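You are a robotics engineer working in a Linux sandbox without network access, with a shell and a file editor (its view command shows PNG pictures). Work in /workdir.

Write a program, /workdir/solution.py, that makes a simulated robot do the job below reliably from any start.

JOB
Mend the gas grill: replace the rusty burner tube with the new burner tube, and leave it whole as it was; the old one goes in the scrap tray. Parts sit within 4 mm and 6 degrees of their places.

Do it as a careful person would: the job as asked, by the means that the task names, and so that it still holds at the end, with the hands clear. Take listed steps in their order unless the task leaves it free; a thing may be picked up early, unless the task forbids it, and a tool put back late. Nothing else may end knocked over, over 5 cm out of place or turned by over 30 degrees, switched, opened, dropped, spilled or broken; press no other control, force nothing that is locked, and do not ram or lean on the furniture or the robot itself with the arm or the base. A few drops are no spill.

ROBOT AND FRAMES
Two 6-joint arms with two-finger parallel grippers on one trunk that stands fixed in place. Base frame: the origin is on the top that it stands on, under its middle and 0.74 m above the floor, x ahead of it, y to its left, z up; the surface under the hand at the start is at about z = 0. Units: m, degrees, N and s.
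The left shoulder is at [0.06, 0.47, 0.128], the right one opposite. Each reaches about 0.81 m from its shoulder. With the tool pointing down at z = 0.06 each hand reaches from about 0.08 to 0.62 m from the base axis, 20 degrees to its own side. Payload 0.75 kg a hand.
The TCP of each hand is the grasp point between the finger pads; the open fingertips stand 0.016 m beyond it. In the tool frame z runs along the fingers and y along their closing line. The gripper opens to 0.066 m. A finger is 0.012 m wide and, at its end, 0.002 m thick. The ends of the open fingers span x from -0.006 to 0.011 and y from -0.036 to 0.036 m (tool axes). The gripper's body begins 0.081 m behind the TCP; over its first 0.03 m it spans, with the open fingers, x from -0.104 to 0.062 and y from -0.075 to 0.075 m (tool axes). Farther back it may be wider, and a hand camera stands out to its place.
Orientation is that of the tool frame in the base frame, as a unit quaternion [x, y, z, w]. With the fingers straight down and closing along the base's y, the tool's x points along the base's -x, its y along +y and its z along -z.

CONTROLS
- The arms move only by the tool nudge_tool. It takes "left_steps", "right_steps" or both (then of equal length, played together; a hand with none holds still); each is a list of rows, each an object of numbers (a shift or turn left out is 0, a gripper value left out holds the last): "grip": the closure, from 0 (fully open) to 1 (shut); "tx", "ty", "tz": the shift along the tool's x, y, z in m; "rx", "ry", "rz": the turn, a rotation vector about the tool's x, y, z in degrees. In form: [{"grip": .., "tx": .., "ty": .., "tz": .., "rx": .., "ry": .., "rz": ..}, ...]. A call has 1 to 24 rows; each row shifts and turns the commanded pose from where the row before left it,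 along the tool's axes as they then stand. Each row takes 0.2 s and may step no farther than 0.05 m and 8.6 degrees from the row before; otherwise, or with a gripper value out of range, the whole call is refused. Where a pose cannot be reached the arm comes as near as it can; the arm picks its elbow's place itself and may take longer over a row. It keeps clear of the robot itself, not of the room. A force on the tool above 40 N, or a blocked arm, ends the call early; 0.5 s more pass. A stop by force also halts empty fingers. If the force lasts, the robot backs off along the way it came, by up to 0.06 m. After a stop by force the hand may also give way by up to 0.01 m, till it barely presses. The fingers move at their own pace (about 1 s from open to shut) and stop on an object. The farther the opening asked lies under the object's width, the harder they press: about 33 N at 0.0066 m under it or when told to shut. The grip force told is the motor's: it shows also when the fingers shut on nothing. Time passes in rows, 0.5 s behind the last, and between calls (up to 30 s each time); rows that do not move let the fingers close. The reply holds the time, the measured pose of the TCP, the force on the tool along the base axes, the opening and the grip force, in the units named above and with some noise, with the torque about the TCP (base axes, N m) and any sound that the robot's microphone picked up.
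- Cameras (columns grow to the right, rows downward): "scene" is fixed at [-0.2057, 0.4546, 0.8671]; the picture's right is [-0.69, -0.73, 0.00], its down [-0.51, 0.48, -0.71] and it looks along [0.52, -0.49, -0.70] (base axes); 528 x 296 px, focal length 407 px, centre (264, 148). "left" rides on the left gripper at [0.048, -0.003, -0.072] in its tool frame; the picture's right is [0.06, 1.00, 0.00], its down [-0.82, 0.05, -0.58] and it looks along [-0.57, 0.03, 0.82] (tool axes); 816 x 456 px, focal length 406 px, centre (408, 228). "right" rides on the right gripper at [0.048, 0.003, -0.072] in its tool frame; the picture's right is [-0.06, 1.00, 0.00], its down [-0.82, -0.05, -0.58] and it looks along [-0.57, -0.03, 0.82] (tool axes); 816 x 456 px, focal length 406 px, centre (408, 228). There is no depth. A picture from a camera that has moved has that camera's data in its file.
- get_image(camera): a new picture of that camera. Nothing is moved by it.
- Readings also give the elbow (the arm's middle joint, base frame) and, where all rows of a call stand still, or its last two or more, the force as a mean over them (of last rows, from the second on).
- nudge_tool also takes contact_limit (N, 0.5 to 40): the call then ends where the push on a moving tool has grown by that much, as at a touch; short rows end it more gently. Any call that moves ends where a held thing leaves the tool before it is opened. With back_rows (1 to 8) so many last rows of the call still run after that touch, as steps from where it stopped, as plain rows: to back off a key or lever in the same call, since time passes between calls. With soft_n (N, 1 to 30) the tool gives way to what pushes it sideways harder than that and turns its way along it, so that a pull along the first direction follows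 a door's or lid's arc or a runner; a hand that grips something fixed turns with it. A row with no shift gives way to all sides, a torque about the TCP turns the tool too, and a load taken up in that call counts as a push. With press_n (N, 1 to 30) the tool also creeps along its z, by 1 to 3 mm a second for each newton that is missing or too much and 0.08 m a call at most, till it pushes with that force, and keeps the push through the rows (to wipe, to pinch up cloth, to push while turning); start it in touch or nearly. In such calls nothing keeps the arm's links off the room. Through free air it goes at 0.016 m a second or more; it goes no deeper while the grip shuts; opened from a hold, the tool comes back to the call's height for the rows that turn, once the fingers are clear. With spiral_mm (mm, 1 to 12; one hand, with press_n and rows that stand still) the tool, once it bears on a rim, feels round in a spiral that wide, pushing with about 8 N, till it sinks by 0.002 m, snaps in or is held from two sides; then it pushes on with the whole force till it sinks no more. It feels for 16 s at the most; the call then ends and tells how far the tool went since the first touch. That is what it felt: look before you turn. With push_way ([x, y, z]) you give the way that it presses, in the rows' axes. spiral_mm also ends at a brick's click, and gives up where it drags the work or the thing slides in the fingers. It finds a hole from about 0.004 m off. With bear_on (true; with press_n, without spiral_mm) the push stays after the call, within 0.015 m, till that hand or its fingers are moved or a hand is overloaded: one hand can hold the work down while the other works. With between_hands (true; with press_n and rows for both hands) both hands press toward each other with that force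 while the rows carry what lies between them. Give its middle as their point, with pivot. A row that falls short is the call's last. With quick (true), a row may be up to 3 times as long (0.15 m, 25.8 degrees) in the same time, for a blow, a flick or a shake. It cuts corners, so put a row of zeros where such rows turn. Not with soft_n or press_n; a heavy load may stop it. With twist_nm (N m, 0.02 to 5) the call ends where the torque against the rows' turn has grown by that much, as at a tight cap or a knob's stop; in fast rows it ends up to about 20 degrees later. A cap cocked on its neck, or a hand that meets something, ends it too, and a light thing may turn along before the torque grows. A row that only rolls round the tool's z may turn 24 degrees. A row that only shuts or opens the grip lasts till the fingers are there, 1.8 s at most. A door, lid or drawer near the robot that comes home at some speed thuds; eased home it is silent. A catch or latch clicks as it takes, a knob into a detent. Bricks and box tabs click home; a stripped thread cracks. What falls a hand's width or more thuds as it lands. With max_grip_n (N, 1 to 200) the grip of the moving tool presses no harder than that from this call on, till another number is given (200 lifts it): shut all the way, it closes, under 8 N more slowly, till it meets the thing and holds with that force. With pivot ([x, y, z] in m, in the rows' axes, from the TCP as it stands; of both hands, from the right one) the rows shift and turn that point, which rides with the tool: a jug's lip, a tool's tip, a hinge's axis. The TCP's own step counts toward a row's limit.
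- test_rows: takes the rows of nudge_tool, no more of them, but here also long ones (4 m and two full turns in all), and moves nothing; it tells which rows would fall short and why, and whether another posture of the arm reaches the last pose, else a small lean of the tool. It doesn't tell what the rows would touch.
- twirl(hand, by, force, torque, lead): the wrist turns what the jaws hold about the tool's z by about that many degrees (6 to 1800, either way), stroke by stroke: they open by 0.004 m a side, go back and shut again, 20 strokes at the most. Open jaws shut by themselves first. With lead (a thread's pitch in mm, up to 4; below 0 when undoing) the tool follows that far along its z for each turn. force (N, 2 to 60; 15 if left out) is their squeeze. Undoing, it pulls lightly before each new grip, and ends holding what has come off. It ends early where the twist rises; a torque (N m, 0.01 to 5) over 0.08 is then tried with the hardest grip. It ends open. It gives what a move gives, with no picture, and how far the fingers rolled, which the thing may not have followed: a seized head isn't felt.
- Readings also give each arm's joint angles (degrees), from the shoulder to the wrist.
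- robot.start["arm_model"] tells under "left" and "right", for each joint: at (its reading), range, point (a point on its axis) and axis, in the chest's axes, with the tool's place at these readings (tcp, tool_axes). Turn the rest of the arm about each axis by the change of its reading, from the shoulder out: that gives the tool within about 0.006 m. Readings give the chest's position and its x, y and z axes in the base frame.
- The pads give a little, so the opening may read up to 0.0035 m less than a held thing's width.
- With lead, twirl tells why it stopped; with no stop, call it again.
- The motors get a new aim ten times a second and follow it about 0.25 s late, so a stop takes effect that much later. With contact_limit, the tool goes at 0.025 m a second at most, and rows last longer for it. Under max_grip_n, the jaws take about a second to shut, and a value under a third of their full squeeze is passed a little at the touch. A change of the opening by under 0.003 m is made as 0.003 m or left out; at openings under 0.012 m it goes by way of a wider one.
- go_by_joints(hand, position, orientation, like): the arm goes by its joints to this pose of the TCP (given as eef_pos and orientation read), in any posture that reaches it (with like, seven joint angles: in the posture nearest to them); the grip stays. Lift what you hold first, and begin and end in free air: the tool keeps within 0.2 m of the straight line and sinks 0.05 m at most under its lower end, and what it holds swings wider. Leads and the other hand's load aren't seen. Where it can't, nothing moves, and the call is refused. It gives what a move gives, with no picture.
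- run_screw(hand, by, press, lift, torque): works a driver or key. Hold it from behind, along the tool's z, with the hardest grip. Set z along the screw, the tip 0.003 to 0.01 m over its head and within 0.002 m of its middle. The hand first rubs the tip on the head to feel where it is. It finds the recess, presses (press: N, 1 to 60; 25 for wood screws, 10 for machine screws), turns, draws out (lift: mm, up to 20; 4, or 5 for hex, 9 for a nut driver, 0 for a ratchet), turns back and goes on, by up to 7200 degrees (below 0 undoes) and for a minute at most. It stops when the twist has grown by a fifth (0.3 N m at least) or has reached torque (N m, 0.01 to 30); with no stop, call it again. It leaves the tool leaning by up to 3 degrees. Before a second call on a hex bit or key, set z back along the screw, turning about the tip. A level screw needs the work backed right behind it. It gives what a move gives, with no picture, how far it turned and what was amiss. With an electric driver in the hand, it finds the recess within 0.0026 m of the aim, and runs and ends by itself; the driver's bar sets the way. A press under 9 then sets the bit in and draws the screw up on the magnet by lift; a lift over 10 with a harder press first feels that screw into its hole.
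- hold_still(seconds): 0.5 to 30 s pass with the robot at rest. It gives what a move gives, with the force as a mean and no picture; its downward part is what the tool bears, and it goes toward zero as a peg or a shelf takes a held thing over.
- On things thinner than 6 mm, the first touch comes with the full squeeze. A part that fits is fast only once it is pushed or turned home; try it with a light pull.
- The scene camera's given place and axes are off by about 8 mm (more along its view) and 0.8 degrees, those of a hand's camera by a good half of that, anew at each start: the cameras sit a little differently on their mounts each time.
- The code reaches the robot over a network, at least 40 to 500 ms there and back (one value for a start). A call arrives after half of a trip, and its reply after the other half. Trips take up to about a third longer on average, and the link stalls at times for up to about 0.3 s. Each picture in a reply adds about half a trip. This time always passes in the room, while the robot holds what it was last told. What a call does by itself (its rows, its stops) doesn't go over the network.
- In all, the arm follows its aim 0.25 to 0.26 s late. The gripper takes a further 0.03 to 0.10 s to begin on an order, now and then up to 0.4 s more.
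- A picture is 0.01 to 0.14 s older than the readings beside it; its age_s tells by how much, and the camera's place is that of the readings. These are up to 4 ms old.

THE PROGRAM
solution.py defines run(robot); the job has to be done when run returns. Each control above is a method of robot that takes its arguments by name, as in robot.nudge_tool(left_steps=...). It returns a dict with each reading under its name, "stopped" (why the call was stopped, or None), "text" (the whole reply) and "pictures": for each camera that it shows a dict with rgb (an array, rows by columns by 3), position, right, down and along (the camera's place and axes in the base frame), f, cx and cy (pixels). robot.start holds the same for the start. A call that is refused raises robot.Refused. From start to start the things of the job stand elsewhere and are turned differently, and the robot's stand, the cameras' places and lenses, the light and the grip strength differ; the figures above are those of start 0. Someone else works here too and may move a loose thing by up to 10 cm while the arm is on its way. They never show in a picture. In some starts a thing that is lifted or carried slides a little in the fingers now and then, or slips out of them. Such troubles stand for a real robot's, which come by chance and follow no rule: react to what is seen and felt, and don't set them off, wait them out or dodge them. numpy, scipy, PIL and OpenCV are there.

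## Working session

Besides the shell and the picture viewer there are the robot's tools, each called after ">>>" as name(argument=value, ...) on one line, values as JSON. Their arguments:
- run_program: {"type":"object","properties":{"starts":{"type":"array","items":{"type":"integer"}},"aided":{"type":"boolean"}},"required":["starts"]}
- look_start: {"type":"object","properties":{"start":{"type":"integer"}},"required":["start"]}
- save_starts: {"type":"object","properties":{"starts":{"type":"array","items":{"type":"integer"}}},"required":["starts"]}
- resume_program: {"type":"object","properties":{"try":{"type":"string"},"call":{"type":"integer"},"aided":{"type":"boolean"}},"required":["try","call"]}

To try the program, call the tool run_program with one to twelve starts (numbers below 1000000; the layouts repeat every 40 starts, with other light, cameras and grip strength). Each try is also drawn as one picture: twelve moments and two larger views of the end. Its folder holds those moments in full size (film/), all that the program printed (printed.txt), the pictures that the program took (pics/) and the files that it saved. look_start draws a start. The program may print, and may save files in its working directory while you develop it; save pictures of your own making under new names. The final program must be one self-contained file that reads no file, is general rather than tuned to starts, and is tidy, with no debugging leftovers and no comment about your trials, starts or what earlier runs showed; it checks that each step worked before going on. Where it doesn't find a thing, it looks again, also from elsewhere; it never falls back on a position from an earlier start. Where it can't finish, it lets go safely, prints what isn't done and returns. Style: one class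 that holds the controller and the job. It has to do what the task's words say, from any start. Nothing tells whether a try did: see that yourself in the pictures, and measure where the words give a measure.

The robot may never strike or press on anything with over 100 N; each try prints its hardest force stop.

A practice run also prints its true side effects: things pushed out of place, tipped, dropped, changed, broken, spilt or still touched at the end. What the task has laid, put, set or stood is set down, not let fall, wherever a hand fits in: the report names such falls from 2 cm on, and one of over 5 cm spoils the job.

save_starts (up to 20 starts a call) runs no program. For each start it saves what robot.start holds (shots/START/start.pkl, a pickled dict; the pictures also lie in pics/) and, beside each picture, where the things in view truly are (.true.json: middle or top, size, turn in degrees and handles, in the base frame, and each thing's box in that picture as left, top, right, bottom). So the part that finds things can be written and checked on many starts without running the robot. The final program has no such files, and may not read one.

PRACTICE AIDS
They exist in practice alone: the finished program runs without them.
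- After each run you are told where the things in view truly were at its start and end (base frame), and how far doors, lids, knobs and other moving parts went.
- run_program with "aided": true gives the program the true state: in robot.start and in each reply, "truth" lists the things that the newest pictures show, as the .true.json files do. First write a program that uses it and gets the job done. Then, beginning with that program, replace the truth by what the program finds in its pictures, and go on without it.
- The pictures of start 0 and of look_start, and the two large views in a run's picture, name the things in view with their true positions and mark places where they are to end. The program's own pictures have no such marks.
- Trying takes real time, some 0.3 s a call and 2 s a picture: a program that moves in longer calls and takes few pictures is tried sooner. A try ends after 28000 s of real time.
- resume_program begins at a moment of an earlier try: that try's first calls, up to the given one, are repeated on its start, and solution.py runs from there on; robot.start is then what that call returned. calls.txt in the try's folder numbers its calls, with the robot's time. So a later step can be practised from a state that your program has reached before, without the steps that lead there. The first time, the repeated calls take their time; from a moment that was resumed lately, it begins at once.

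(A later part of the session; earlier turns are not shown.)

```bash
cd /workdir; cat src/25_plan.py src/30_control.py
```

```text
# ---------------------------------------------------------------- planning

LONGEST_REACH = 0.599
WIDEST_WAIST = 75.7
CARRY_HEIGHT = 0.146
STRAIGHT_RISE = 0.03
LEANS = (0, 4, 8, 12, 16, 20)
IMPOSSIBLE = 30
HANDOVER_COST = 2.5
MOST_SKEW = 6
RIGHTING_TURN = 66
SEAT, TABLE, TRAY, ASIDE, UPRIGHT = "seat", "table", "tray", "aside", "upright"
MAP_CENTRE, MAP_HALF, MAP_CELL = np.array([0.3, 0.0]), 0.8, 0.005
MAP_SHAPE = (2 * round(MAP_HALF / MAP_CELL) + 1,) * 2
MAP_LEVELS = (0.034, 0.114, 0.134)
WORKSPACE = (shift(0.4), (0.45, 0.67, 1))


def wrist_of(arm, tools):
    return tools[..., :3, 3] - WRIST_TO_TCP * tools[..., :3, 2] - arm.shoulder


def spare_swing(arm, wrist):
    """How far the arm may still swing toward the trunk."""
    bearing = np.degrees(np.arctan2(wrist[..., 1], wrist[..., 0]))
    return WIDEST_WAIST + arm.side * (bearing + arm.offset[0])


def within_reach(arm, pose):
    """The pose, shifted on its level as far as the arm's length and the trunk demand."""
    wrist = wrist_of(arm, pose)
    radius = np.sqrt(max(LONGEST_REACH ** 2 - wrist[2] ** 2, 0.01))
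    back = turn("z", arm.side * max(-spare_swing(arm, wrist), 0))[:2, :2]
    return shift(*back @ wrist[:2] * min(radius / norm(wrist[:2]), 1) - wrist[:2]) @ pose


def polar(arm, point):
    """Bearing and level distance of a point from a shoulder."""
    x, y = np.asarray(point)[:2] - arm.shoulder[:2]
    return np.degrees(np.arctan2(y, x)), np.hypot(x, y)


def arc(arm, start, goal):
    """Poses that swing round the shoulder, drawing in and rising early, reaching out late."""
    q0, q1 = inverse(arm, start), inverse(arm, goal)
    spin = (q0[0] - q1[0]) + (q1[5] - q0[5])
    rest = goal[:3, :3] @ start[:3, :3].T @ turn("z", -spin)[:3, :3]
    spin += np.degrees(np.arctan2(rest[1, 0] - rest[0, 1], rest[0, 0] + rest[1, 1]))
    lean = to_vector(inv(turn("z", spin) @ start) @ goal)[3:]
    (b0, r0), (b1, r1) = polar(arm, start[:3, 3]), polar(arm, goal[:3, 3])
    z0, z1 = start[2, 3], goal[2, 3]
    inner, upper = min(r0, r1, 0.55 - 0.003 * min(abs(b1 - b0), 50)), max(z0, z1)
    length = np.radians(abs(b1 - b0)) * inner + 1.5 * (r0 + r1 - 2 * inner + abs(z1 - z0))
    count = 2 + int(max(length / 0.022, (abs(spin) + np.degrees(norm(lean))) / 4.2))
    poses = []
    for t in np.sin(np.arange(1, count) / count * np.pi / 2) ** 2:
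        early, late = (1 - t) ** 3, t ** 3
        pose = turn("z", t * spin) @ start @ from_vector(np.r_[0, 0, 0, t * lean])
        pose[:3, 3] = (flat(*arm.shoulder[:2], b0 + t * (b1 - b0))
                       @ shift(inner + early * (r0 - inner) + late * (r1 - inner), 0,
                               upper + early * (z0 - upper) + late * (z1 - upper)))[:3, 3]
        poses.append(within_reach(arm, pose))
    return np.array(poses + [goal])


def lifted(arm, part, poses, lean, rise=None):
    """The part on its way up from poses, by default at the height where it is carried.

    Once free of its seat it moves midway between the walls and leans, so that the wrist comes
    nearer to the shoulder.
    """
    top = np.maximum(CARRY_HEIGHT - poses[..., 2, 3], STRAIGHT_RISE + 0.01)
    rise = top if rise is None else np.minimum(rise, top)
    away = np.einsum("...i,...ij->...j", poses[..., :2, 3] - arm.shoulder[:2], poses[..., :2, :2])
    angle = lean * np.clip((rise - STRAIGHT_RISE) / (top - STRAIGHT_RISE), 0, 1) / norm(away, axis=-1)
    pitch, roll = np.clip(angle * away[..., 1], -10, 10), -angle * away[..., 0]
    dip = np.radians(part.size[1] * np.abs(pitch) + part.size[0] * np.abs(roll))
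    middle = shift(0, np.interp(rise - STRAIGHT_RISE, (0, 0.02), (0, -part.offcentre)), part.size[2] / 2)
    return (shift(z=rise + dip) @ poses @ middle @ turn("x", pitch) @ turn("y", roll)
            @ shift(z=-part.size[2] / 2))


def stretch(arm, tools):
    """A cost that rises as the arm straightens or nears the trunk, and steeply where it cannot go."""
    wrist = wrist_of(arm, tools)
    reach, spare = norm(wrist, axis=-1), spare_swing(arm, wrist)
    return (np.maximum(10 * reach - 5, 0) ** 2 + 3000 * np.maximum(reach - LONGEST_REACH, 0)
            + np.maximum(1 - spare / 3, 0) / 2 + 30 * np.maximum(-spare, 0))


def lift_costs(arm, part, poses, grasps):
    """For each lean, pose and grasp, what it costs to lift the part."""
    return np.array([stretch(arm, lifted(arm, part, poses, lean)[..., None, :, :] @ grasps) + lean / 25
                     for lean in LEANS])


def gripper_points(spread):
    """Points on the fingers, the camera and the underside of the gripper, in the tool's frame."""
    half = [(0.003, spread / 2 + 0.002, 0.016), (0.01, spread / 2 + 0.015, -0.015),
            (0, spread / 2 + 0.042, -0.05), (0.07, 0.022, -0.062), (0.062, 0.02, -0.081),
            (-0.104, 0.02, -0.081)] + [(x, 0.075, -0.077) for x in (-0.104, -0.05, 0.005, 0.062)]
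    return np.vstack([half, np.array(half) * (1, -1, 1)])


def body_points(spread):
    points = gripper_points(spread)
    return points[points[:, 2] < -0.03]


def slanted(tool, poses):
    """The poses over a tool, shifted so that near it fingers that lean sideways follow their faces."""
    x, y, z = tool[:3, 1]
    aside = np.interp(poses[..., 2, 3] - tool[2, 3], (0, 0.03, 0.09), (0, 0.03, 0)) * z / (z * z - 1)
    return shift(aside * x, aside * y) @ poses


def cramping(grill, tools, spread):
    """What it costs for the hand to come near the walls of the open half of the grill."""
    tools = inv(grill @ shift(HALF_PITCH)) @ tools
    x, y, z = np.moveaxis(apply(tools, body_points(spread)), -1, 0)
    room = np.maximum(z - RIM[2], np.minimum(0.08 - np.abs(x), 0.114 - np.abs(y))).min(-1)
    camera_low = np.abs(tools[..., 2, 0]) > 0.44
    return np.interp(room, (-0.003, 0, 0.002), (IMPOSSIBLE, 1, 0)) + IMPOSSIBLE * camera_low


def righting(part):
    """The turn that takes a tube past its next edge toward lying upright."""
    return -np.sign(part.roll) * RIGHTING_TURN


def map_cells(points):
    cells = np.round((points[..., :2] - MAP_CENTRE + MAP_HALF) / MAP_CELL).astype(np.int32)
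    return np.clip(cells, 0, MAP_SHAPE[0] - 1)


def footprints(boxes, above=0.0):
    """A map of the table that is 1 under the boxes that stand taller than above."""
    covered = np.zeros(MAP_SHAPE, np.uint8)
    for pose, size in boxes:
        corners = apply(pose, box_corners(size))
        if corners[:, 2].max() > above:
            cv2.fillConvexPoly(covered, cv2.convexHull(map_cells(corners)), 1)
    return covered


def bare_table(views, boxes):
    """A map of the table between the boxes, and beyond them where a view shows its plain colour."""
    between = np.zeros(MAP_SHAPE, np.uint8)
    corners = [apply(pose, box_corners(np.add(size, 0.02))) for pose, size in boxes]
    cv2.fillConvexPoly(between, cv2.convexHull(map_cells(np.vstack(corners))), 1)
    x, y = np.meshgrid(*(np.linspace(c - MAP_HALF, c + MAP_HALF, MAP_SHAPE[0]) for c in MAP_CENTRE))
    bare, square = between.copy(), np.ones((5, 5))
    for view in views:
        for points in corners[len(ROBOT_BOXES):]:
            hide(view, points)
        rgb, shown = top_view(view, MAP_CENTRE, MAP_HALF, 0, MAP_CELL)
        r, g, b = np.moveaxis(np.log(cv2.medianBlur(rgb, 3) + 8.0), -1, 0)
        colour = np.dstack([g / 0.45, (r - g) / 0.05, (b - g) / 0.05])
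        shown &= np.hypot(x - view.pose[0, 3], y - view.pose[1, 3]) < 0.5
        surely = shown & ((between > 0) | (np.hypot(x - view.pose[0, 3], y - view.pose[1, 3]) < 0.2))
        if surely.sum() > 200:
            plain = shown & (np.abs(colour - np.median(colour[surely], axis=0)).max(-1) < 1)
            bare |= cv2.morphologyEx(plain.astype(np.uint8), cv2.MORPH_OPEN, square)
    bare = cv2.erode(cv2.morphologyEx(bare, cv2.MORPH_CLOSE, square), np.ones((9, 9)))
    return (bare | between) & footprints([WORKSPACE]) > 0


def crowding_map(boxes, bare):
    """For each level over the table, what it costs to be near the boxes or off the bare table."""
    doubtful = cv2.GaussianBlur(1 - bare.astype(np.float32), (0, 0), 0.015 / MAP_CELL)
    layers = []
    for level, weight in zip((0,) + MAP_LEVELS, (4, 2, 2, 1.5)):
        room = cv2.distanceTransform(1 - footprints(boxes, level), cv2.DIST_L2, 5) * MAP_CELL
        layers.append(np.interp(room, (0, 0.005, 0.012, 0.025, 0.05), (30, 6, 1.5, 0.4, 0))
                      + weight * doubtful ** 2)
    return np.array(layers)


def crowding(costs, points):
    cells = map_cells(points)
    met = costs[np.searchsorted(MAP_LEVELS, points[..., 2]), cells[..., 1], cells[..., 0]]
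    return met.max(-1) + met.mean(-1)


def effort(arm, part, poses, grasps, costs):
    """For each pose and grasp, what it costs to take or set the part there.

    costs is a crowding map, or None within the grill.
    """
    tools = poses[:, None] @ grasps
    q = inverse(arm, tools)
    beyond = np.maximum(JOINT_LOW + 8 - q, q - JOINT_HIGH + 8).clip(0)
    beyond[..., 2] *= q[..., 2] > 90
    total = (stretch(arm, raised(tools, STRAIGHT_RISE)) + beyond.sum(-1) + (q[..., 5] / 250) ** 2
             + lift_costs(arm, part, poses, grasps).min(0))
    if costs is None:
        return total + stretch(arm, tools)
    return total + crowding(costs, apply(tools, gripper_points(part.spread)))


def table_spots(part, arms, costs, count):
    """Roomy places for the part on the table that all these arms may reach, and their costs."""
    x, y = (a.ravel() for a in np.meshgrid(np.arange(0, 0.7, 0.015), np.arange(-0.7, 0.7, 0.015)))
    wrists = [wrist_of(arm, shift(x, y)) for arm in arms]
    radii = np.array([norm(wrist[:, :2], axis=1) for wrist in wrists])
    spare = np.array([spare_swing(arm, wrist) for arm, wrist in zip(arms, wrists)])
    remote = (np.maximum(10 * radii - 5, 0) ** 2 + np.maximum(-spare / 6, 0) ** 2).sum(0)
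    near = (radii.min(0) > 0.25) & (remote < 5)
    poses = (shift(x[near], y[near])[:, None] @ turn("z", np.arange(0, 360, 15))).reshape(-1, 4, 4)
    crowded = crowding(costs, apply(poses, part.outline))
    luck = 2.5 * np.random.default_rng(0).random(len(poses))
    best = np.argsort(crowded + remote[near].repeat(24) + luck)[:count]
    return poses[best], crowded[best]


def over(container, size, pose):
    """Whether the middle of a thing lies within the outline of a container."""
    return bool((np.abs((inv(container) @ pose)[:2, 3]) < size[:2]).all())


def best_lean(arm, part, pose, grasp):
    return LEANS[lift_costs(arm, part, pose, grasp[None]).argmin()]


def cheapest(arm, part, poses, grasps, total, costs, place):
    """Of the moves with the least total, the best one when its way through the air counts too."""
    ways = []
    for index in np.argsort(total, axis=None)[:120:8]:
        i, j = np.unravel_index(index, total.shape)
        if ways and total[i, j] > min(way.cost for way in ways):
            break
        path = arc(arm, *(lifted(arm, part, pose, best_lean(arm, part, pose, grasps[j])) @ grasps[j]
                          for pose in (part.pose, poses[i])))
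        points = np.vstack([gripper_points(part.width), apply(inv(grasps[j]), part.outline)])
        ways.append(SimpleNamespace(cost=total[i, j] + crowding(costs, apply(path, points)).max(),
                                    arm=arm, grasp=grasps[j], goal=poses[i], place=place))
    return min(ways, key=lambda way: way.cost)


# ---------------------------------------------------------------- the controller and the job

GRILL_VIEWS = ((0.30, 0, 5), (0.24, 60, 0), (0.25, -60, 0), (0.22, 0, 22),
               (0.27, 30, 10), (0.27, -30, 10), (0.22, 0, 0))
PUSH = np.array([1, 2, 3, 4, 5, 6, 7, 8, 9, 9, 8, 7, 6, 5, 4, 3]) / 1000
ROW_KEYS = ("tx", "ty", "tz", "rx", "ry", "rz")


class Lost(Exception):
    """The part is no longer in the fingers."""


class Stuck(Exception):
    """The job cannot go on."""


class GrillRepair:
    """Drives both arms through the repair, guided by the cameras."""

    def __init__(self, robot):
        self.robot = robot
        self.reply = robot.start
        self.fresh = True
        self.arms = self.left, self.right = make_arm("left"), make_arm("right")
        for arm in self.arms:
            camera = make_view(robot.start["pictures"][arm.name]).pose
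            arm.eye = arm.stated_eye = inv(read_pose(robot.start, arm)) @ camera
        self.grill, self.grill_seen = None, True
        self.bare = np.zeros(MAP_SHAPE, bool)
        self.tray = make_tray()
        self.grate, self.shield = make_grate(), make_shield()
        self.old, self.new = make_tube("rusty tube", RUST), make_tube("new tube", STEEL)
        self.parts = [self.grate, self.shield, self.old, self.new]
        self.todo = [(self.grate, TABLE), (self.shield, TABLE), (self.old, TRAY), (self.new, SEAT),
                     (self.shield, SEAT), (self.grate, SEAT)]

    # ------------------------------------------------------------ moving

    def joints(self, arm):
        """The joints' readings; those of the right arm count in mirror image."""
        angles = np.array(self.reply[arm.name + "_joint angles"])[[0, 1, 3, 4, 5, 6]]
        return angles * (arm.side, 1, 1, arm.side, 1, arm.side)

    def tool(self, arm):
        """Where the TCP truly is."""
        return forward(arm, inverse(arm, read_pose(self.reply, arm)) + arm.offset)

    def opening(self, arm):
        return self.reply[arm.name + "_opening"]

    def take_in(self, reply):
        """Keep a reply; what a joint has moved by is no longer lead of its command."""
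        before = [self.joints(arm) for arm in self.arms]
        self.reply, self.fresh = reply, True
        for arm, angles in zip(self.arms, before):
            arm.lead -= self.joints(arm) - angles

    def refresh(self):
        if not self.fresh:
            self.take_in(self.robot.hold_still(seconds=0.5))

    def follow(self, arm, poses, touching=False):
        """Lead the TCP through true poses; return whether the move ran to its end.

        Friction makes each joint trail its command by its play, so the command leads by as
        much. Lead and play are estimated from the free moves.
        """
        self.refresh()
        start = self.joints(arm)
        aims, side, mark = [start + arm.lead], np.zeros(6), start
        for q in inverse(arm, np.array(poses)) - arm.offset:
            moves = np.abs(q - mark) > 0.07
            side, mark = np.where(moves, np.sign(q - mark), side), np.where(moves, q, mark)
            aims.append(q + np.where(side, side * arm.play, 0.7 * np.clip(arm.lead, -arm.play, arm.play)))
        commanded = list(forward(arm, np.array(aims + aims[-1:])))
        rows = []
        for a, b in zip(commanded, commanded[1:]):
            v = to_vector(inv(a) @ b)
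            parts = 1 + int(max(norm(v[:3]) / 0.045, norm(v[3:]) / 0.14))
            steps = [from_vector(v * k / parts) for k in range(parts + 1)]
            for c, d in zip(steps, steps[1:]):
                v = to_vector(inv(c) @ d)
                rows.append(dict(zip(ROW_KEYS, np.r_[v[:3], np.degrees(v[3:])].tolist())))
        arm.lead = aims[-1] - start
        for batch in np.array_split(rows, 1 + (len(rows) - 1) // 24):
            self.take_in(self.robot.nudge_tool(**{arm.name + "_steps": list(batch)}))
            if self.reply["stopped"] or "short" in self.reply["text"]:
                arm.lead[:] = 0
                arm.doubt[:, 0, 0] = 1
                return False
        if not touching:
            self.learn_play(arm, side, self.joints(arm) - start)
        return True

    @staticmethod
    def learn_play(arm, side, travelled):
        """A Kalman step for each joint: one that has been moving leads by just its play."""
        for j, doubt in enumerate(arm.doubt):
            doubt += np.diag([0.03 ** 2 + (0.02 * np.abs(travelled).max()) ** 2, 0.01 ** 2])
            if side[j] * travelled[j] > 0.15 or side[j] * arm.lead[j] > arm.play[j]:
                slope = np.array([1, -side[j]])
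                gain = doubt @ slope / (slope @ doubt @ slope + 0.15 ** 2)
                change = gain * (arm.lead[j] - side[j] * arm.play[j])
                arm.lead[j] -= change[0]
                arm.play[j] = np.clip(arm.play[j] - change[1], 0.4 * USUAL_PLAY[j], 1.6 * USUAL_PLAY[j])
                doubt -= np.outer(gain, slope @ doubt)

    def glide(self, arm, goal, step=0.004, touching=False):
        """Go to goal in a straight line."""
        self.refresh()
        start = self.tool(arm)
        v = to_vector(inv(start) @ goal)
        count = 2 + int(max(norm(v[:3]) / step, np.degrees(norm(v[3:])) / 3))
        return self.follow(arm, [start @ from_vector(v * k / count) for k in range(1, count + 1)],
                           touching)

    def settle(self, arm, goal, level=0.0007, height=0.0015):
        """Glide to goal and correct until the TCP is within the given distances of it."""
        for _ in range(6):
            if not self.glide(arm, goal):
                return False
            miss = self.tool(arm)[:3, 3] - goal[:3, 3]
            if norm(miss[:2]) < level and abs(miss[2]) < height and gap(self.tool(arm), goal)[1] < 0.5:
                break
        return True

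    def swing(self, arm, goal):
        self.refresh()
        return self.follow(arm, arc(arm, self.tool(arm), goal))

    def set_opening(self, arm, opening):
        row = {"grip": float(np.clip(1 - opening / FULL_OPENING, 0, 1))}
        self.take_in(self.robot.nudge_tool(**{arm.name + "_steps": [row]}))

    def fold(self, arm, bearing=0.0, pitch=0.0):
        """Draw the arm in, high over the table; bearing counts toward the other arm."""
        goal = (flat(*arm.shoulder[:2], -bearing * arm.side)
                @ shift(0.22, 0, 0.29) @ pointing_down(0, pitch))
        distance, angle = gap(self.tool(arm), goal)
        if distance > 0.03 or angle > 8:
            self.swing(arm, goal)

    def make_room(self, arm):
        self.fold(self.right if arm is self.left else self.left)

    def nearer_arm(self, y):
        return self.left if y > 0 else self.right

    # ------------------------------------------------------------ looking

    def picture(self, camera):
        self.fresh = False
        return make_view(self.robot.get_image(camera=camera)["pictures"][camera])

    def look(self, arm):
        """A new view from a hand, with the camera's true pose and the fingers marked as hidden."""
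        view = self.picture(arm.name)
        view.arm, view.joints = arm, inverse(arm, view.pose @ inv(arm.stated_eye))
        self.place_view(view)
        hide_fingers(view, self.opening(arm))
        return view

    def look_at(self, arm, target, height, around=0.0, pitch=0.0):
        self.make_room(arm)
        self.swing(arm, self.viewpoint(arm, np.array(target), height, around, pitch))
        return self.look(arm)

    @staticmethod
    def place_view(view):
        view.tool = forward(view.arm, view.joints + view.arm.offset)
        view.pose = view.tool @ view.arm.eye

    @staticmethod
    def viewpoint(arm, target, height, around, pitch):
        """A TCP pose at the given height whose camera has the target before it."""
        ahead = (height + 0.072 - target[2]) * np.tan(np.radians(27 + pitch)) - 0.048
        bearing, radius = polar(arm, target)
        place = flat(*target[:2], bearing + around) @ shift(-min(ahead, radius - 0.2), 0, height)
        for _ in range(3):
            x, y = target[:2] - place[:2, 3]
            facing = np.degrees(np.arctan2(y, x)) if ahead < radius - 0.2 else bearing + around
            place = within_reach(arm, shift(*place[:3, 3]) @ pointing_down(facing, pitch))
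        return place

    # ------------------------------------------------------------ calibrating

    def find_own_fingers(self, arm):
        """Learn from the outline of its fingers how a camera sits on the hand."""
        for bearing, pitch in ((0, -12), (25, -12), (-20, -12), (50, -12), (0, 5)):
            self.fold(arm, bearing, pitch)
            view = self.look(arm)
            view.hidden[:] = 0
            result = best_fit(view, finger_edges(self.opening(arm)), view.tool, view.pose,
                              (0.004, 0.004, 0.005, 0.4, 0.4, 0.4), (30, 15, 8, 4, 3), 12)
            if result.share > 0.7:
                arm.eye = inv(result.pose) @ view.pose
                return
        raise Stuck(f"the {arm.name} camera does not make out its own fingers")

    def spy_grill(self):
        """A rough place of the grill, from the scene camera or else from a hand's."""
        view = self.picture("scene")
        poses = scan(view, WHOLE_GRILL[::3], 0, np.array([0.35, 0.0]), 0.4, np.arange(-180, 0, 3), 4,
                     cell=0.004, slack=0)
        result = max((fit(view, WHOLE_GRILL, p, p, (0.01, 0.01, 0.008, 0.8, 0.8, 3), (3, 2, 2))
                      for p in poses), key=lambda r: r.merit)
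        if result.share > 0.3:
            return flattened(result.pose)
        for y in (0.1, -0.1, 0.35, -0.35):
            view = self.look_at(self.nearer_arm(y), (0.35, y, RIM[2]), 0.3)
            pose = sight_grill(view, WHOLE_GRILL, flat(0.35, y, -90))
            if pose is not None:
                return flattened(pose)
        raise Stuck("the grill is nowhere to be seen")

    def solve_calibration(self, sightings, eyes):
        """Fit the joints' offsets, the cameras' mounts and the grill's place to the sightings."""
        scale = np.r_[[0.001] * 3, np.radians([0.25] * 3)]
        mount = np.r_[[0.0007] * 3, np.radians([0.25] * 3)]

        def misses(v):
            grill = flat(*v[24:])
            return np.array([
                to_vector(inv(grill @ inv(seen)) @ forward(arm, q + v[12 * i:12 * i + 6])
                          @ eyes[i] @ from_vector(v[12 * i + 6:12 * i + 12] * mount)) / scale
                for arm, q, seen in sightings for i in [int(arm is self.right)]])

        prior = np.tile([1 / 3] * 6 + [1] * 6, 2)
        v = least_squares(lambda v: np.r_[misses(v).ravel(), v[:24] * prior],
                          np.r_[np.zeros(24), self.grill[:2, 3], yaw_of(self.grill)]).x
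        for arm, eye, values in zip(self.arms, eyes, v[:24].reshape(2, 12)):
            arm.offset, arm.eye = values[:6], eye @ from_vector(values[6:] * mount)
        self.grill = flat(*v[24:])

    def calibrate(self):
        """Look at the grill from several sides with each hand, to learn the joints' errors."""
        for arm in self.arms:
            self.find_own_fingers(arm)
        eyes = [arm.eye for arm in self.arms]
        self.grill = self.spy_grill()
        views, sightings = [], []
        for arm in self.arms:
            count = 0
            for height, around, pitch in GRILL_VIEWS:
                view = self.look_at(arm, raised(self.grill, RIM[2])[:3, 3], height, around, pitch)
                pose = sight_grill(view, WHOLE_GRILL, self.grill)
                if pose is not None:
                    self.grill = self.grill if views else flattened(pose)
                    views.append(view)
                    sightings.append((arm, view.joints, inv(view.pose) @ pose))
                    self.solve_calibration(sightings, eyes)
                    count += 1
                if count == 4:
                    break
            if count < 2:
                raise Stuck(f"the {arm.name} camera does not make out the grill")
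        for view in views:
            self.place_view(view)
        return views
```

```bash
cd /workdir; cat src/35_find.py src/40_choose.py
```

```text
    # ------------------------------------------------------------ finding things

    def survey(self, views):
        """Find the rusty side of the grill, the tray, the new tube and the bare table."""
        rust = [sum(rustiness(view, self.grill @ turn("z", yaw) @ self.old.seat).sum() for view in views)
                for yaw in (0, 180)]
        if max(rust) < 2 * min(rust) + 20:
            raise Stuck("no burner tube stands out as the rusty one")
        self.grill = self.grill @ turn("z", 180 * np.argmax(rust))
        for part in (self.grate, self.shield, self.old):
            part.pose, part.seen = self.grill @ part.seat, True
        around = []
        for arm in reversed(self.arms):
            self.make_room(arm)
            for bearing in (65, 25, -15):
                self.fold(arm, bearing, 6)
                around.append(self.look(arm))
        for thing in (self.tray, self.new):
            if not any(self.recognise(view, thing, (view.tool @ shift(-0.13, 0, 0.29))[:3, 3], 0.3)
                       for view in around):
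                self.search(thing)
        self.bare = bare_table(views + around, self.boxes())

    def in_grill(self, pose):
        return over(self.grill, RIM, pose)

    def looks_right(self, view, thing, result):
        """Whether a fit is good, and shows that very thing rather than its like."""
        pose, roll = levelled(result.pose)
        if result.share + 0.18 * expected(thing, result.pose) < (0.8 if roll else 0.6) or result.hits < 38:
            return False
        if thing is self.tray:
            return share_of(yellowness(view, pose)) > 0.5
        x, _, z = (inv(self.grill) @ pose)[:3, 3]
        if x < -0.03 and 0.03 < z < 0.112:  # its twin in the other half of the grill
            return False
        if thing is self.new and roll and share_of(gleam(view, pose)) < 0.6:
            return False
        if thing is self.old or thing is self.new:
            return (len(colours_at(view, apply(pose, TUBE_ENDS))) > 0
                    and (share_of(rustiness(view, pose)) > 0.4) == (thing is self.old))
        return True

    def recognise(self, view, thing, centre, half, rolls=(0,)):
        """Find a thing in a view, up to half from centre; keep its pose and tell if it was there."""
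        beside = SimpleNamespace(**{**vars(view), "hidden": view.hidden.copy()})
        hide(beside, apply(self.grill, box_corners(GRILL_BOXES[0])))
        poses, levels = [] if thing.pose is None else [thing.pose @ rolled(thing.roll)], [0, 0.015]
        if thing is not self.tray and norm(centre[:2] - self.grill[:2, 3]) < 0.25:
            poses += list(self.grill @ thing.seat @ turn("z", (0, 180)))
            levels[1:1] = thing.seat[2, 3], RIM[2]
        for z in levels:
            poses += guess_poses(view if z > 0.03 else beside, thing, z, centre, half, rolls)
            results = [track(view if self.in_grill(pose) else beside, thing, pose, pose,
                             (0.003, 0.003, 0.003, 1.5, 2, 1.5)) for pose in poses]
            poses, results = [], [result for result in results if self.looks_right(view, thing, result)]
            thing.seen = bool(results)
            if thing.seen:
                best = max(results, key=lambda r: r.merit + 8 * expected(thing, r.pose))
                pose, thing.roll = levelled(best.pose)
                thing.pose = pose if thing.pose is None else alike(thing, pose, thing.pose)
                break
        return thing.seen

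    def search(self, thing):
        """Look for a thing where it was last, round about there, and then all over the table."""
        places, rolls = [(x, y, 0) for y, x in product((-0.15, -0.4, 0.15, 0.4), (0.4, 0.2))], (0,)
        if thing.pose is not None:
            x, y = thing.pose[:2, 3]
            places, rolls = [(x, y, 0), (x, y, 55), (x, y, -55)] + places, RESTING_ROLLS
        for x, y, around in places:
            target = np.array([x, y, 0.1 * self.in_grill(shift(x, y))])
            view = self.look_at(self.nearer_arm(y), target, 0.24, around)
            if self.recognise(view, thing, target, 0.2, rolls):
                return
        raise Stuck(f"the {thing.name} is nowhere to be seen")

    def search_grill(self):
        """Look whether the grill has been shifted; what lies in it has gone along."""
        for height, around, pitch in GRILL_VIEWS:
            view = self.look_at(self.nearer_arm(self.grill[1, 3]), raised(self.grill, RIM[2])[:3, 3],
                                height, around, pitch)
            pose = sight_grill(view, OTHER_HALF, self.grill)
            if pose is not None:
                pose = flattened(pose @ shift(z=RIM[2]))
                if np.greater(gap(pose, self.grill), (0.003, 0.7)).any():
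                    for part in self.parts:
                        if self.in_grill(part.pose):
                            part.pose = pose @ inv(self.grill) @ part.pose
                    self.grill = pose
                self.grill_seen = True
                return
        raise Stuck("the grill is no longer to be seen")

    def grill_stays(self, view):
        """Whether what shows of the grill past a held part is where it should be."""
        result = best_fit(view, OTHER_HALF, self.grill, raised(self.grill, RIM[2]),
                          (0.002, 0.002, 0.002, 0.4, 0.4, 0.5), reaches_for(view, view.tool, 0.004), 5)
        return result.share > 0.2

    def tray_stays(self, view):
        """Whether what shows of the tray past a held part is where it should be."""
        pose = self.tray.pose
        result = track(view, self.tray, pose, pose, (0.003, 0.003, 0.002, 1, 1, 1.5))
        return result.share > 0.4 and (~yellowness(view, result.pose)).sum() < 8

    def see_in_hand(self, part):
        """Measure how the part lies in the fingers; return the view, with the part as hidden."""
        view = self.look(part.way.arm)
        pose = track_in_hand(view, part)
        part.seen = pose is not None
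        if part.seen:
            hold(part, inv(view.tool) @ pose)
        part.pose = view.tool @ part.held
        for solid in part.solids:
            hide(view, apply(part.pose, solid))
        return view

    # ------------------------------------------------------------ choosing a way

    def boxes(self, *leave_out, fittings=True):
        """What stands on the table, each thing as poses and sizes of boxes."""
        things = [thing for thing in self.parts + [self.tray]
                  if thing.pose is not None and not any(thing is other for other in leave_out)]
        return (ROBOT_BOXES + [(self.grill, size) for size in GRILL_BOXES[:None if fittings else 1]]
                + [(thing.pose, thing.size) for thing in things])

    def surroundings(self, part, pose):
        """The crowding map for a hand that works on the part at pose; None within the grill.

        Low things are light, so at need a fingertip may nudge them aside.
        """
        if self.in_grill(pose):
            return None
        in_tray = over(self.tray.pose, self.tray.size, pose)
        costs = crowding_map(self.boxes(part, self.tray if in_tray else None), self.bare)
        costs[0] = np.minimum(costs[0], np.maximum(costs[1], 7))
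        return costs

    def efforts(self, arm, part, poses):
        """For poses that lie near each other and all grasps, what it costs to take or set the part."""
        costs = self.surroundings(part, poses[0])
        total = effort(arm, part, poses, part.grasps, costs)
        if costs is None:
            return total + cramping(self.grill, poses[:, None] @ part.grasps, part.spread)
        cells = map_cells(apply(poses, part.outline))
        roofed = footprints([(self.grill, size) for size in GRILL_BOXES])[cells[..., 1], cells[..., 0]]
        return total + IMPOSSIBLE * roofed.any(-1)[:, None]

    def parking(self, arm, part, costs, count):
        """Places on the table and their costs; those ahead of the shoulder are out of the way."""
        poses, crowded = table_spots(part, [arm], costs, count)
        x, y = (poses[:, :2, 3] - arm.shoulder[:2]).T
        return poses, crowded + 4 * np.maximum(np.abs(y) - 0.05, 0) + 3 * np.maximum(x - 0.3, 0)

    def goals(self, arm, part, place, costs):
        """Poses that put the part in its place, and their costs for each grasp."""
        if place == TABLE:
            poses, extra = self.parking(arm, part, costs, 1000)
            return poses, effort(arm, part, poses, part.grasps, costs) + extra[:, None]
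        if place == UPRIGHT:
            poses, extra = self.parking(arm, part, costs, 3000)
            poses, grasps = raised(poses, 0.003), rolled(righting(part)) @ part.grasps
            too_low = apply(grasps, body_points(part.spread))[..., 2].min(-1) < 0.016
            return poses, effort(arm, part, poses, grasps, costs) + extra[:, None] + IMPOSSIBLE * too_low
        if place == SEAT:
            poses = (self.grill @ part.seat)[None]
            return poses, self.efforts(arm, part, poses)
        x, askew, yaw = np.array(list(product((-0.02, 0, 0.02), (-6, 0, 6), (0, 180)))).T
        poses = flattened(self.tray.pose) @ shift(x, 0, 0.004) @ turn("z", askew + yaw)
        return poses, self.efforts(arm, part, poses) + ((x / 0.02) ** 2 + (askew / 8) ** 2)[:, None]

    def plan(self, part, place):
        """The next move of the part: straight to its place, or to where it can be taken anew."""
        costs = crowding_map(self.boxes(part), self.bare)
        takes, sets, ways = {}, {}, []
        for arm in self.arms:
            takes[arm.name] = (self.efforts(arm, part, part.pose[None])[0] + part.awkward
                               + part.shunned[arm.name])
            poses, sets[arm.name] = self.goals(arm, part, place, costs)
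            ways.append(cheapest(arm, part, poses, part.grasps, takes[arm.name] + sets[arm.name],
                                 costs, place))
        easiest = min(take.min() for take in takes.values())
        if easiest > 4 and abs(part.pose[2, 3]) < 0.01 and not self.lies_at(part, TRAY):
            drag = self.plan_drag(part)
            if drag.cost + HANDOVER_COST < easiest:
                return drag
        for first, second in product(self.arms, self.arms):
            onward = sets[second.name].min(0) + part.awkward + part.shunned[second.name] + HANDOVER_COST
            if takes[first.name].min() + onward.min() + 1 < min(way.cost for way in ways):
                poses, extra = table_spots(part, (first, second), costs, 1500)
                extra += (effort(second, part, poses, part.grasps, costs) + onward).min(1)
                total = (takes[first.name] + effort(first, part, poses, part.grasps, costs)
                         + extra[:, None])
                ways.append(cheapest(first, part, poses, part.grasps, total, costs, TABLE))
        return min(ways, key=lambda way: way.cost)

    def plan_drag(self, part):
        """A grasp anywhere on the part, to slide it over the table to where it can be lifted."""
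        costs = crowding_map(self.boxes(part), self.bare)
        x, y = np.array([(x, y) for x, y in product(np.arange(-5, 6) * 0.02, repeat=2)
                         if 0.01 < np.hypot(x, y) < 0.11]).T
        poses = shift(x, y) @ part.pose
        extra = np.min([effort(arm, part, poses, part.grasps, costs) + part.awkward
                        + part.shunned[arm.name] for arm in self.arms], axis=(0, 2))
        extra += (crowding(costs, apply(poses, part.outline)) + 10 * np.hypot(x, y)
                  + crowding(crowding_map(self.boxes(part, fittings=False), self.bare),
                             apply(shift(x / 2, y / 2) @ part.pose, part.outline)) / 4)
        awkward = np.resize(part.awkward, len(part.drags)) / 2 + 10 * norm(part.drags[:, :2, 3], axis=1)
        ways = []
        for arm in self.arms:
            total = effort(arm, part, np.array([part.pose, *poses]), part.drags, costs)
            total = (total[0] + total[1:]) / 2 + awkward + extra[:, None]
            i, j = np.unravel_index(total.argmin(), total.shape)
            ways.append(SimpleNamespace(cost=total[i, j], arm=arm, grasp=part.drags[j], goal=poses[i],
                                        place=ASIDE))
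        return min(ways, key=lambda way: way.cost)

    def plan_retreat(self, part):
        """A way to the table for a part that is in the hand already."""
        arm, grasps = part.way.arm, part.way.grasp[None]
        costs = crowding_map(self.boxes(part), self.bare)
        poses, extra = self.parking(arm, part, costs, 20000)
        total = effort(arm, part, poses, grasps, costs) + extra[:, None]
        return cheapest(arm, part, poses, grasps, total, costs, TABLE)

    @staticmethod
    def shun(part):
        """Make the grasp that has failed, and those like it, dearer for that arm."""
        part.shunned[part.way.arm.name] += [2.0 * (gap(grasp, part.way.grasp)[1] < 10)
                                            for grasp in part.grasps]
```

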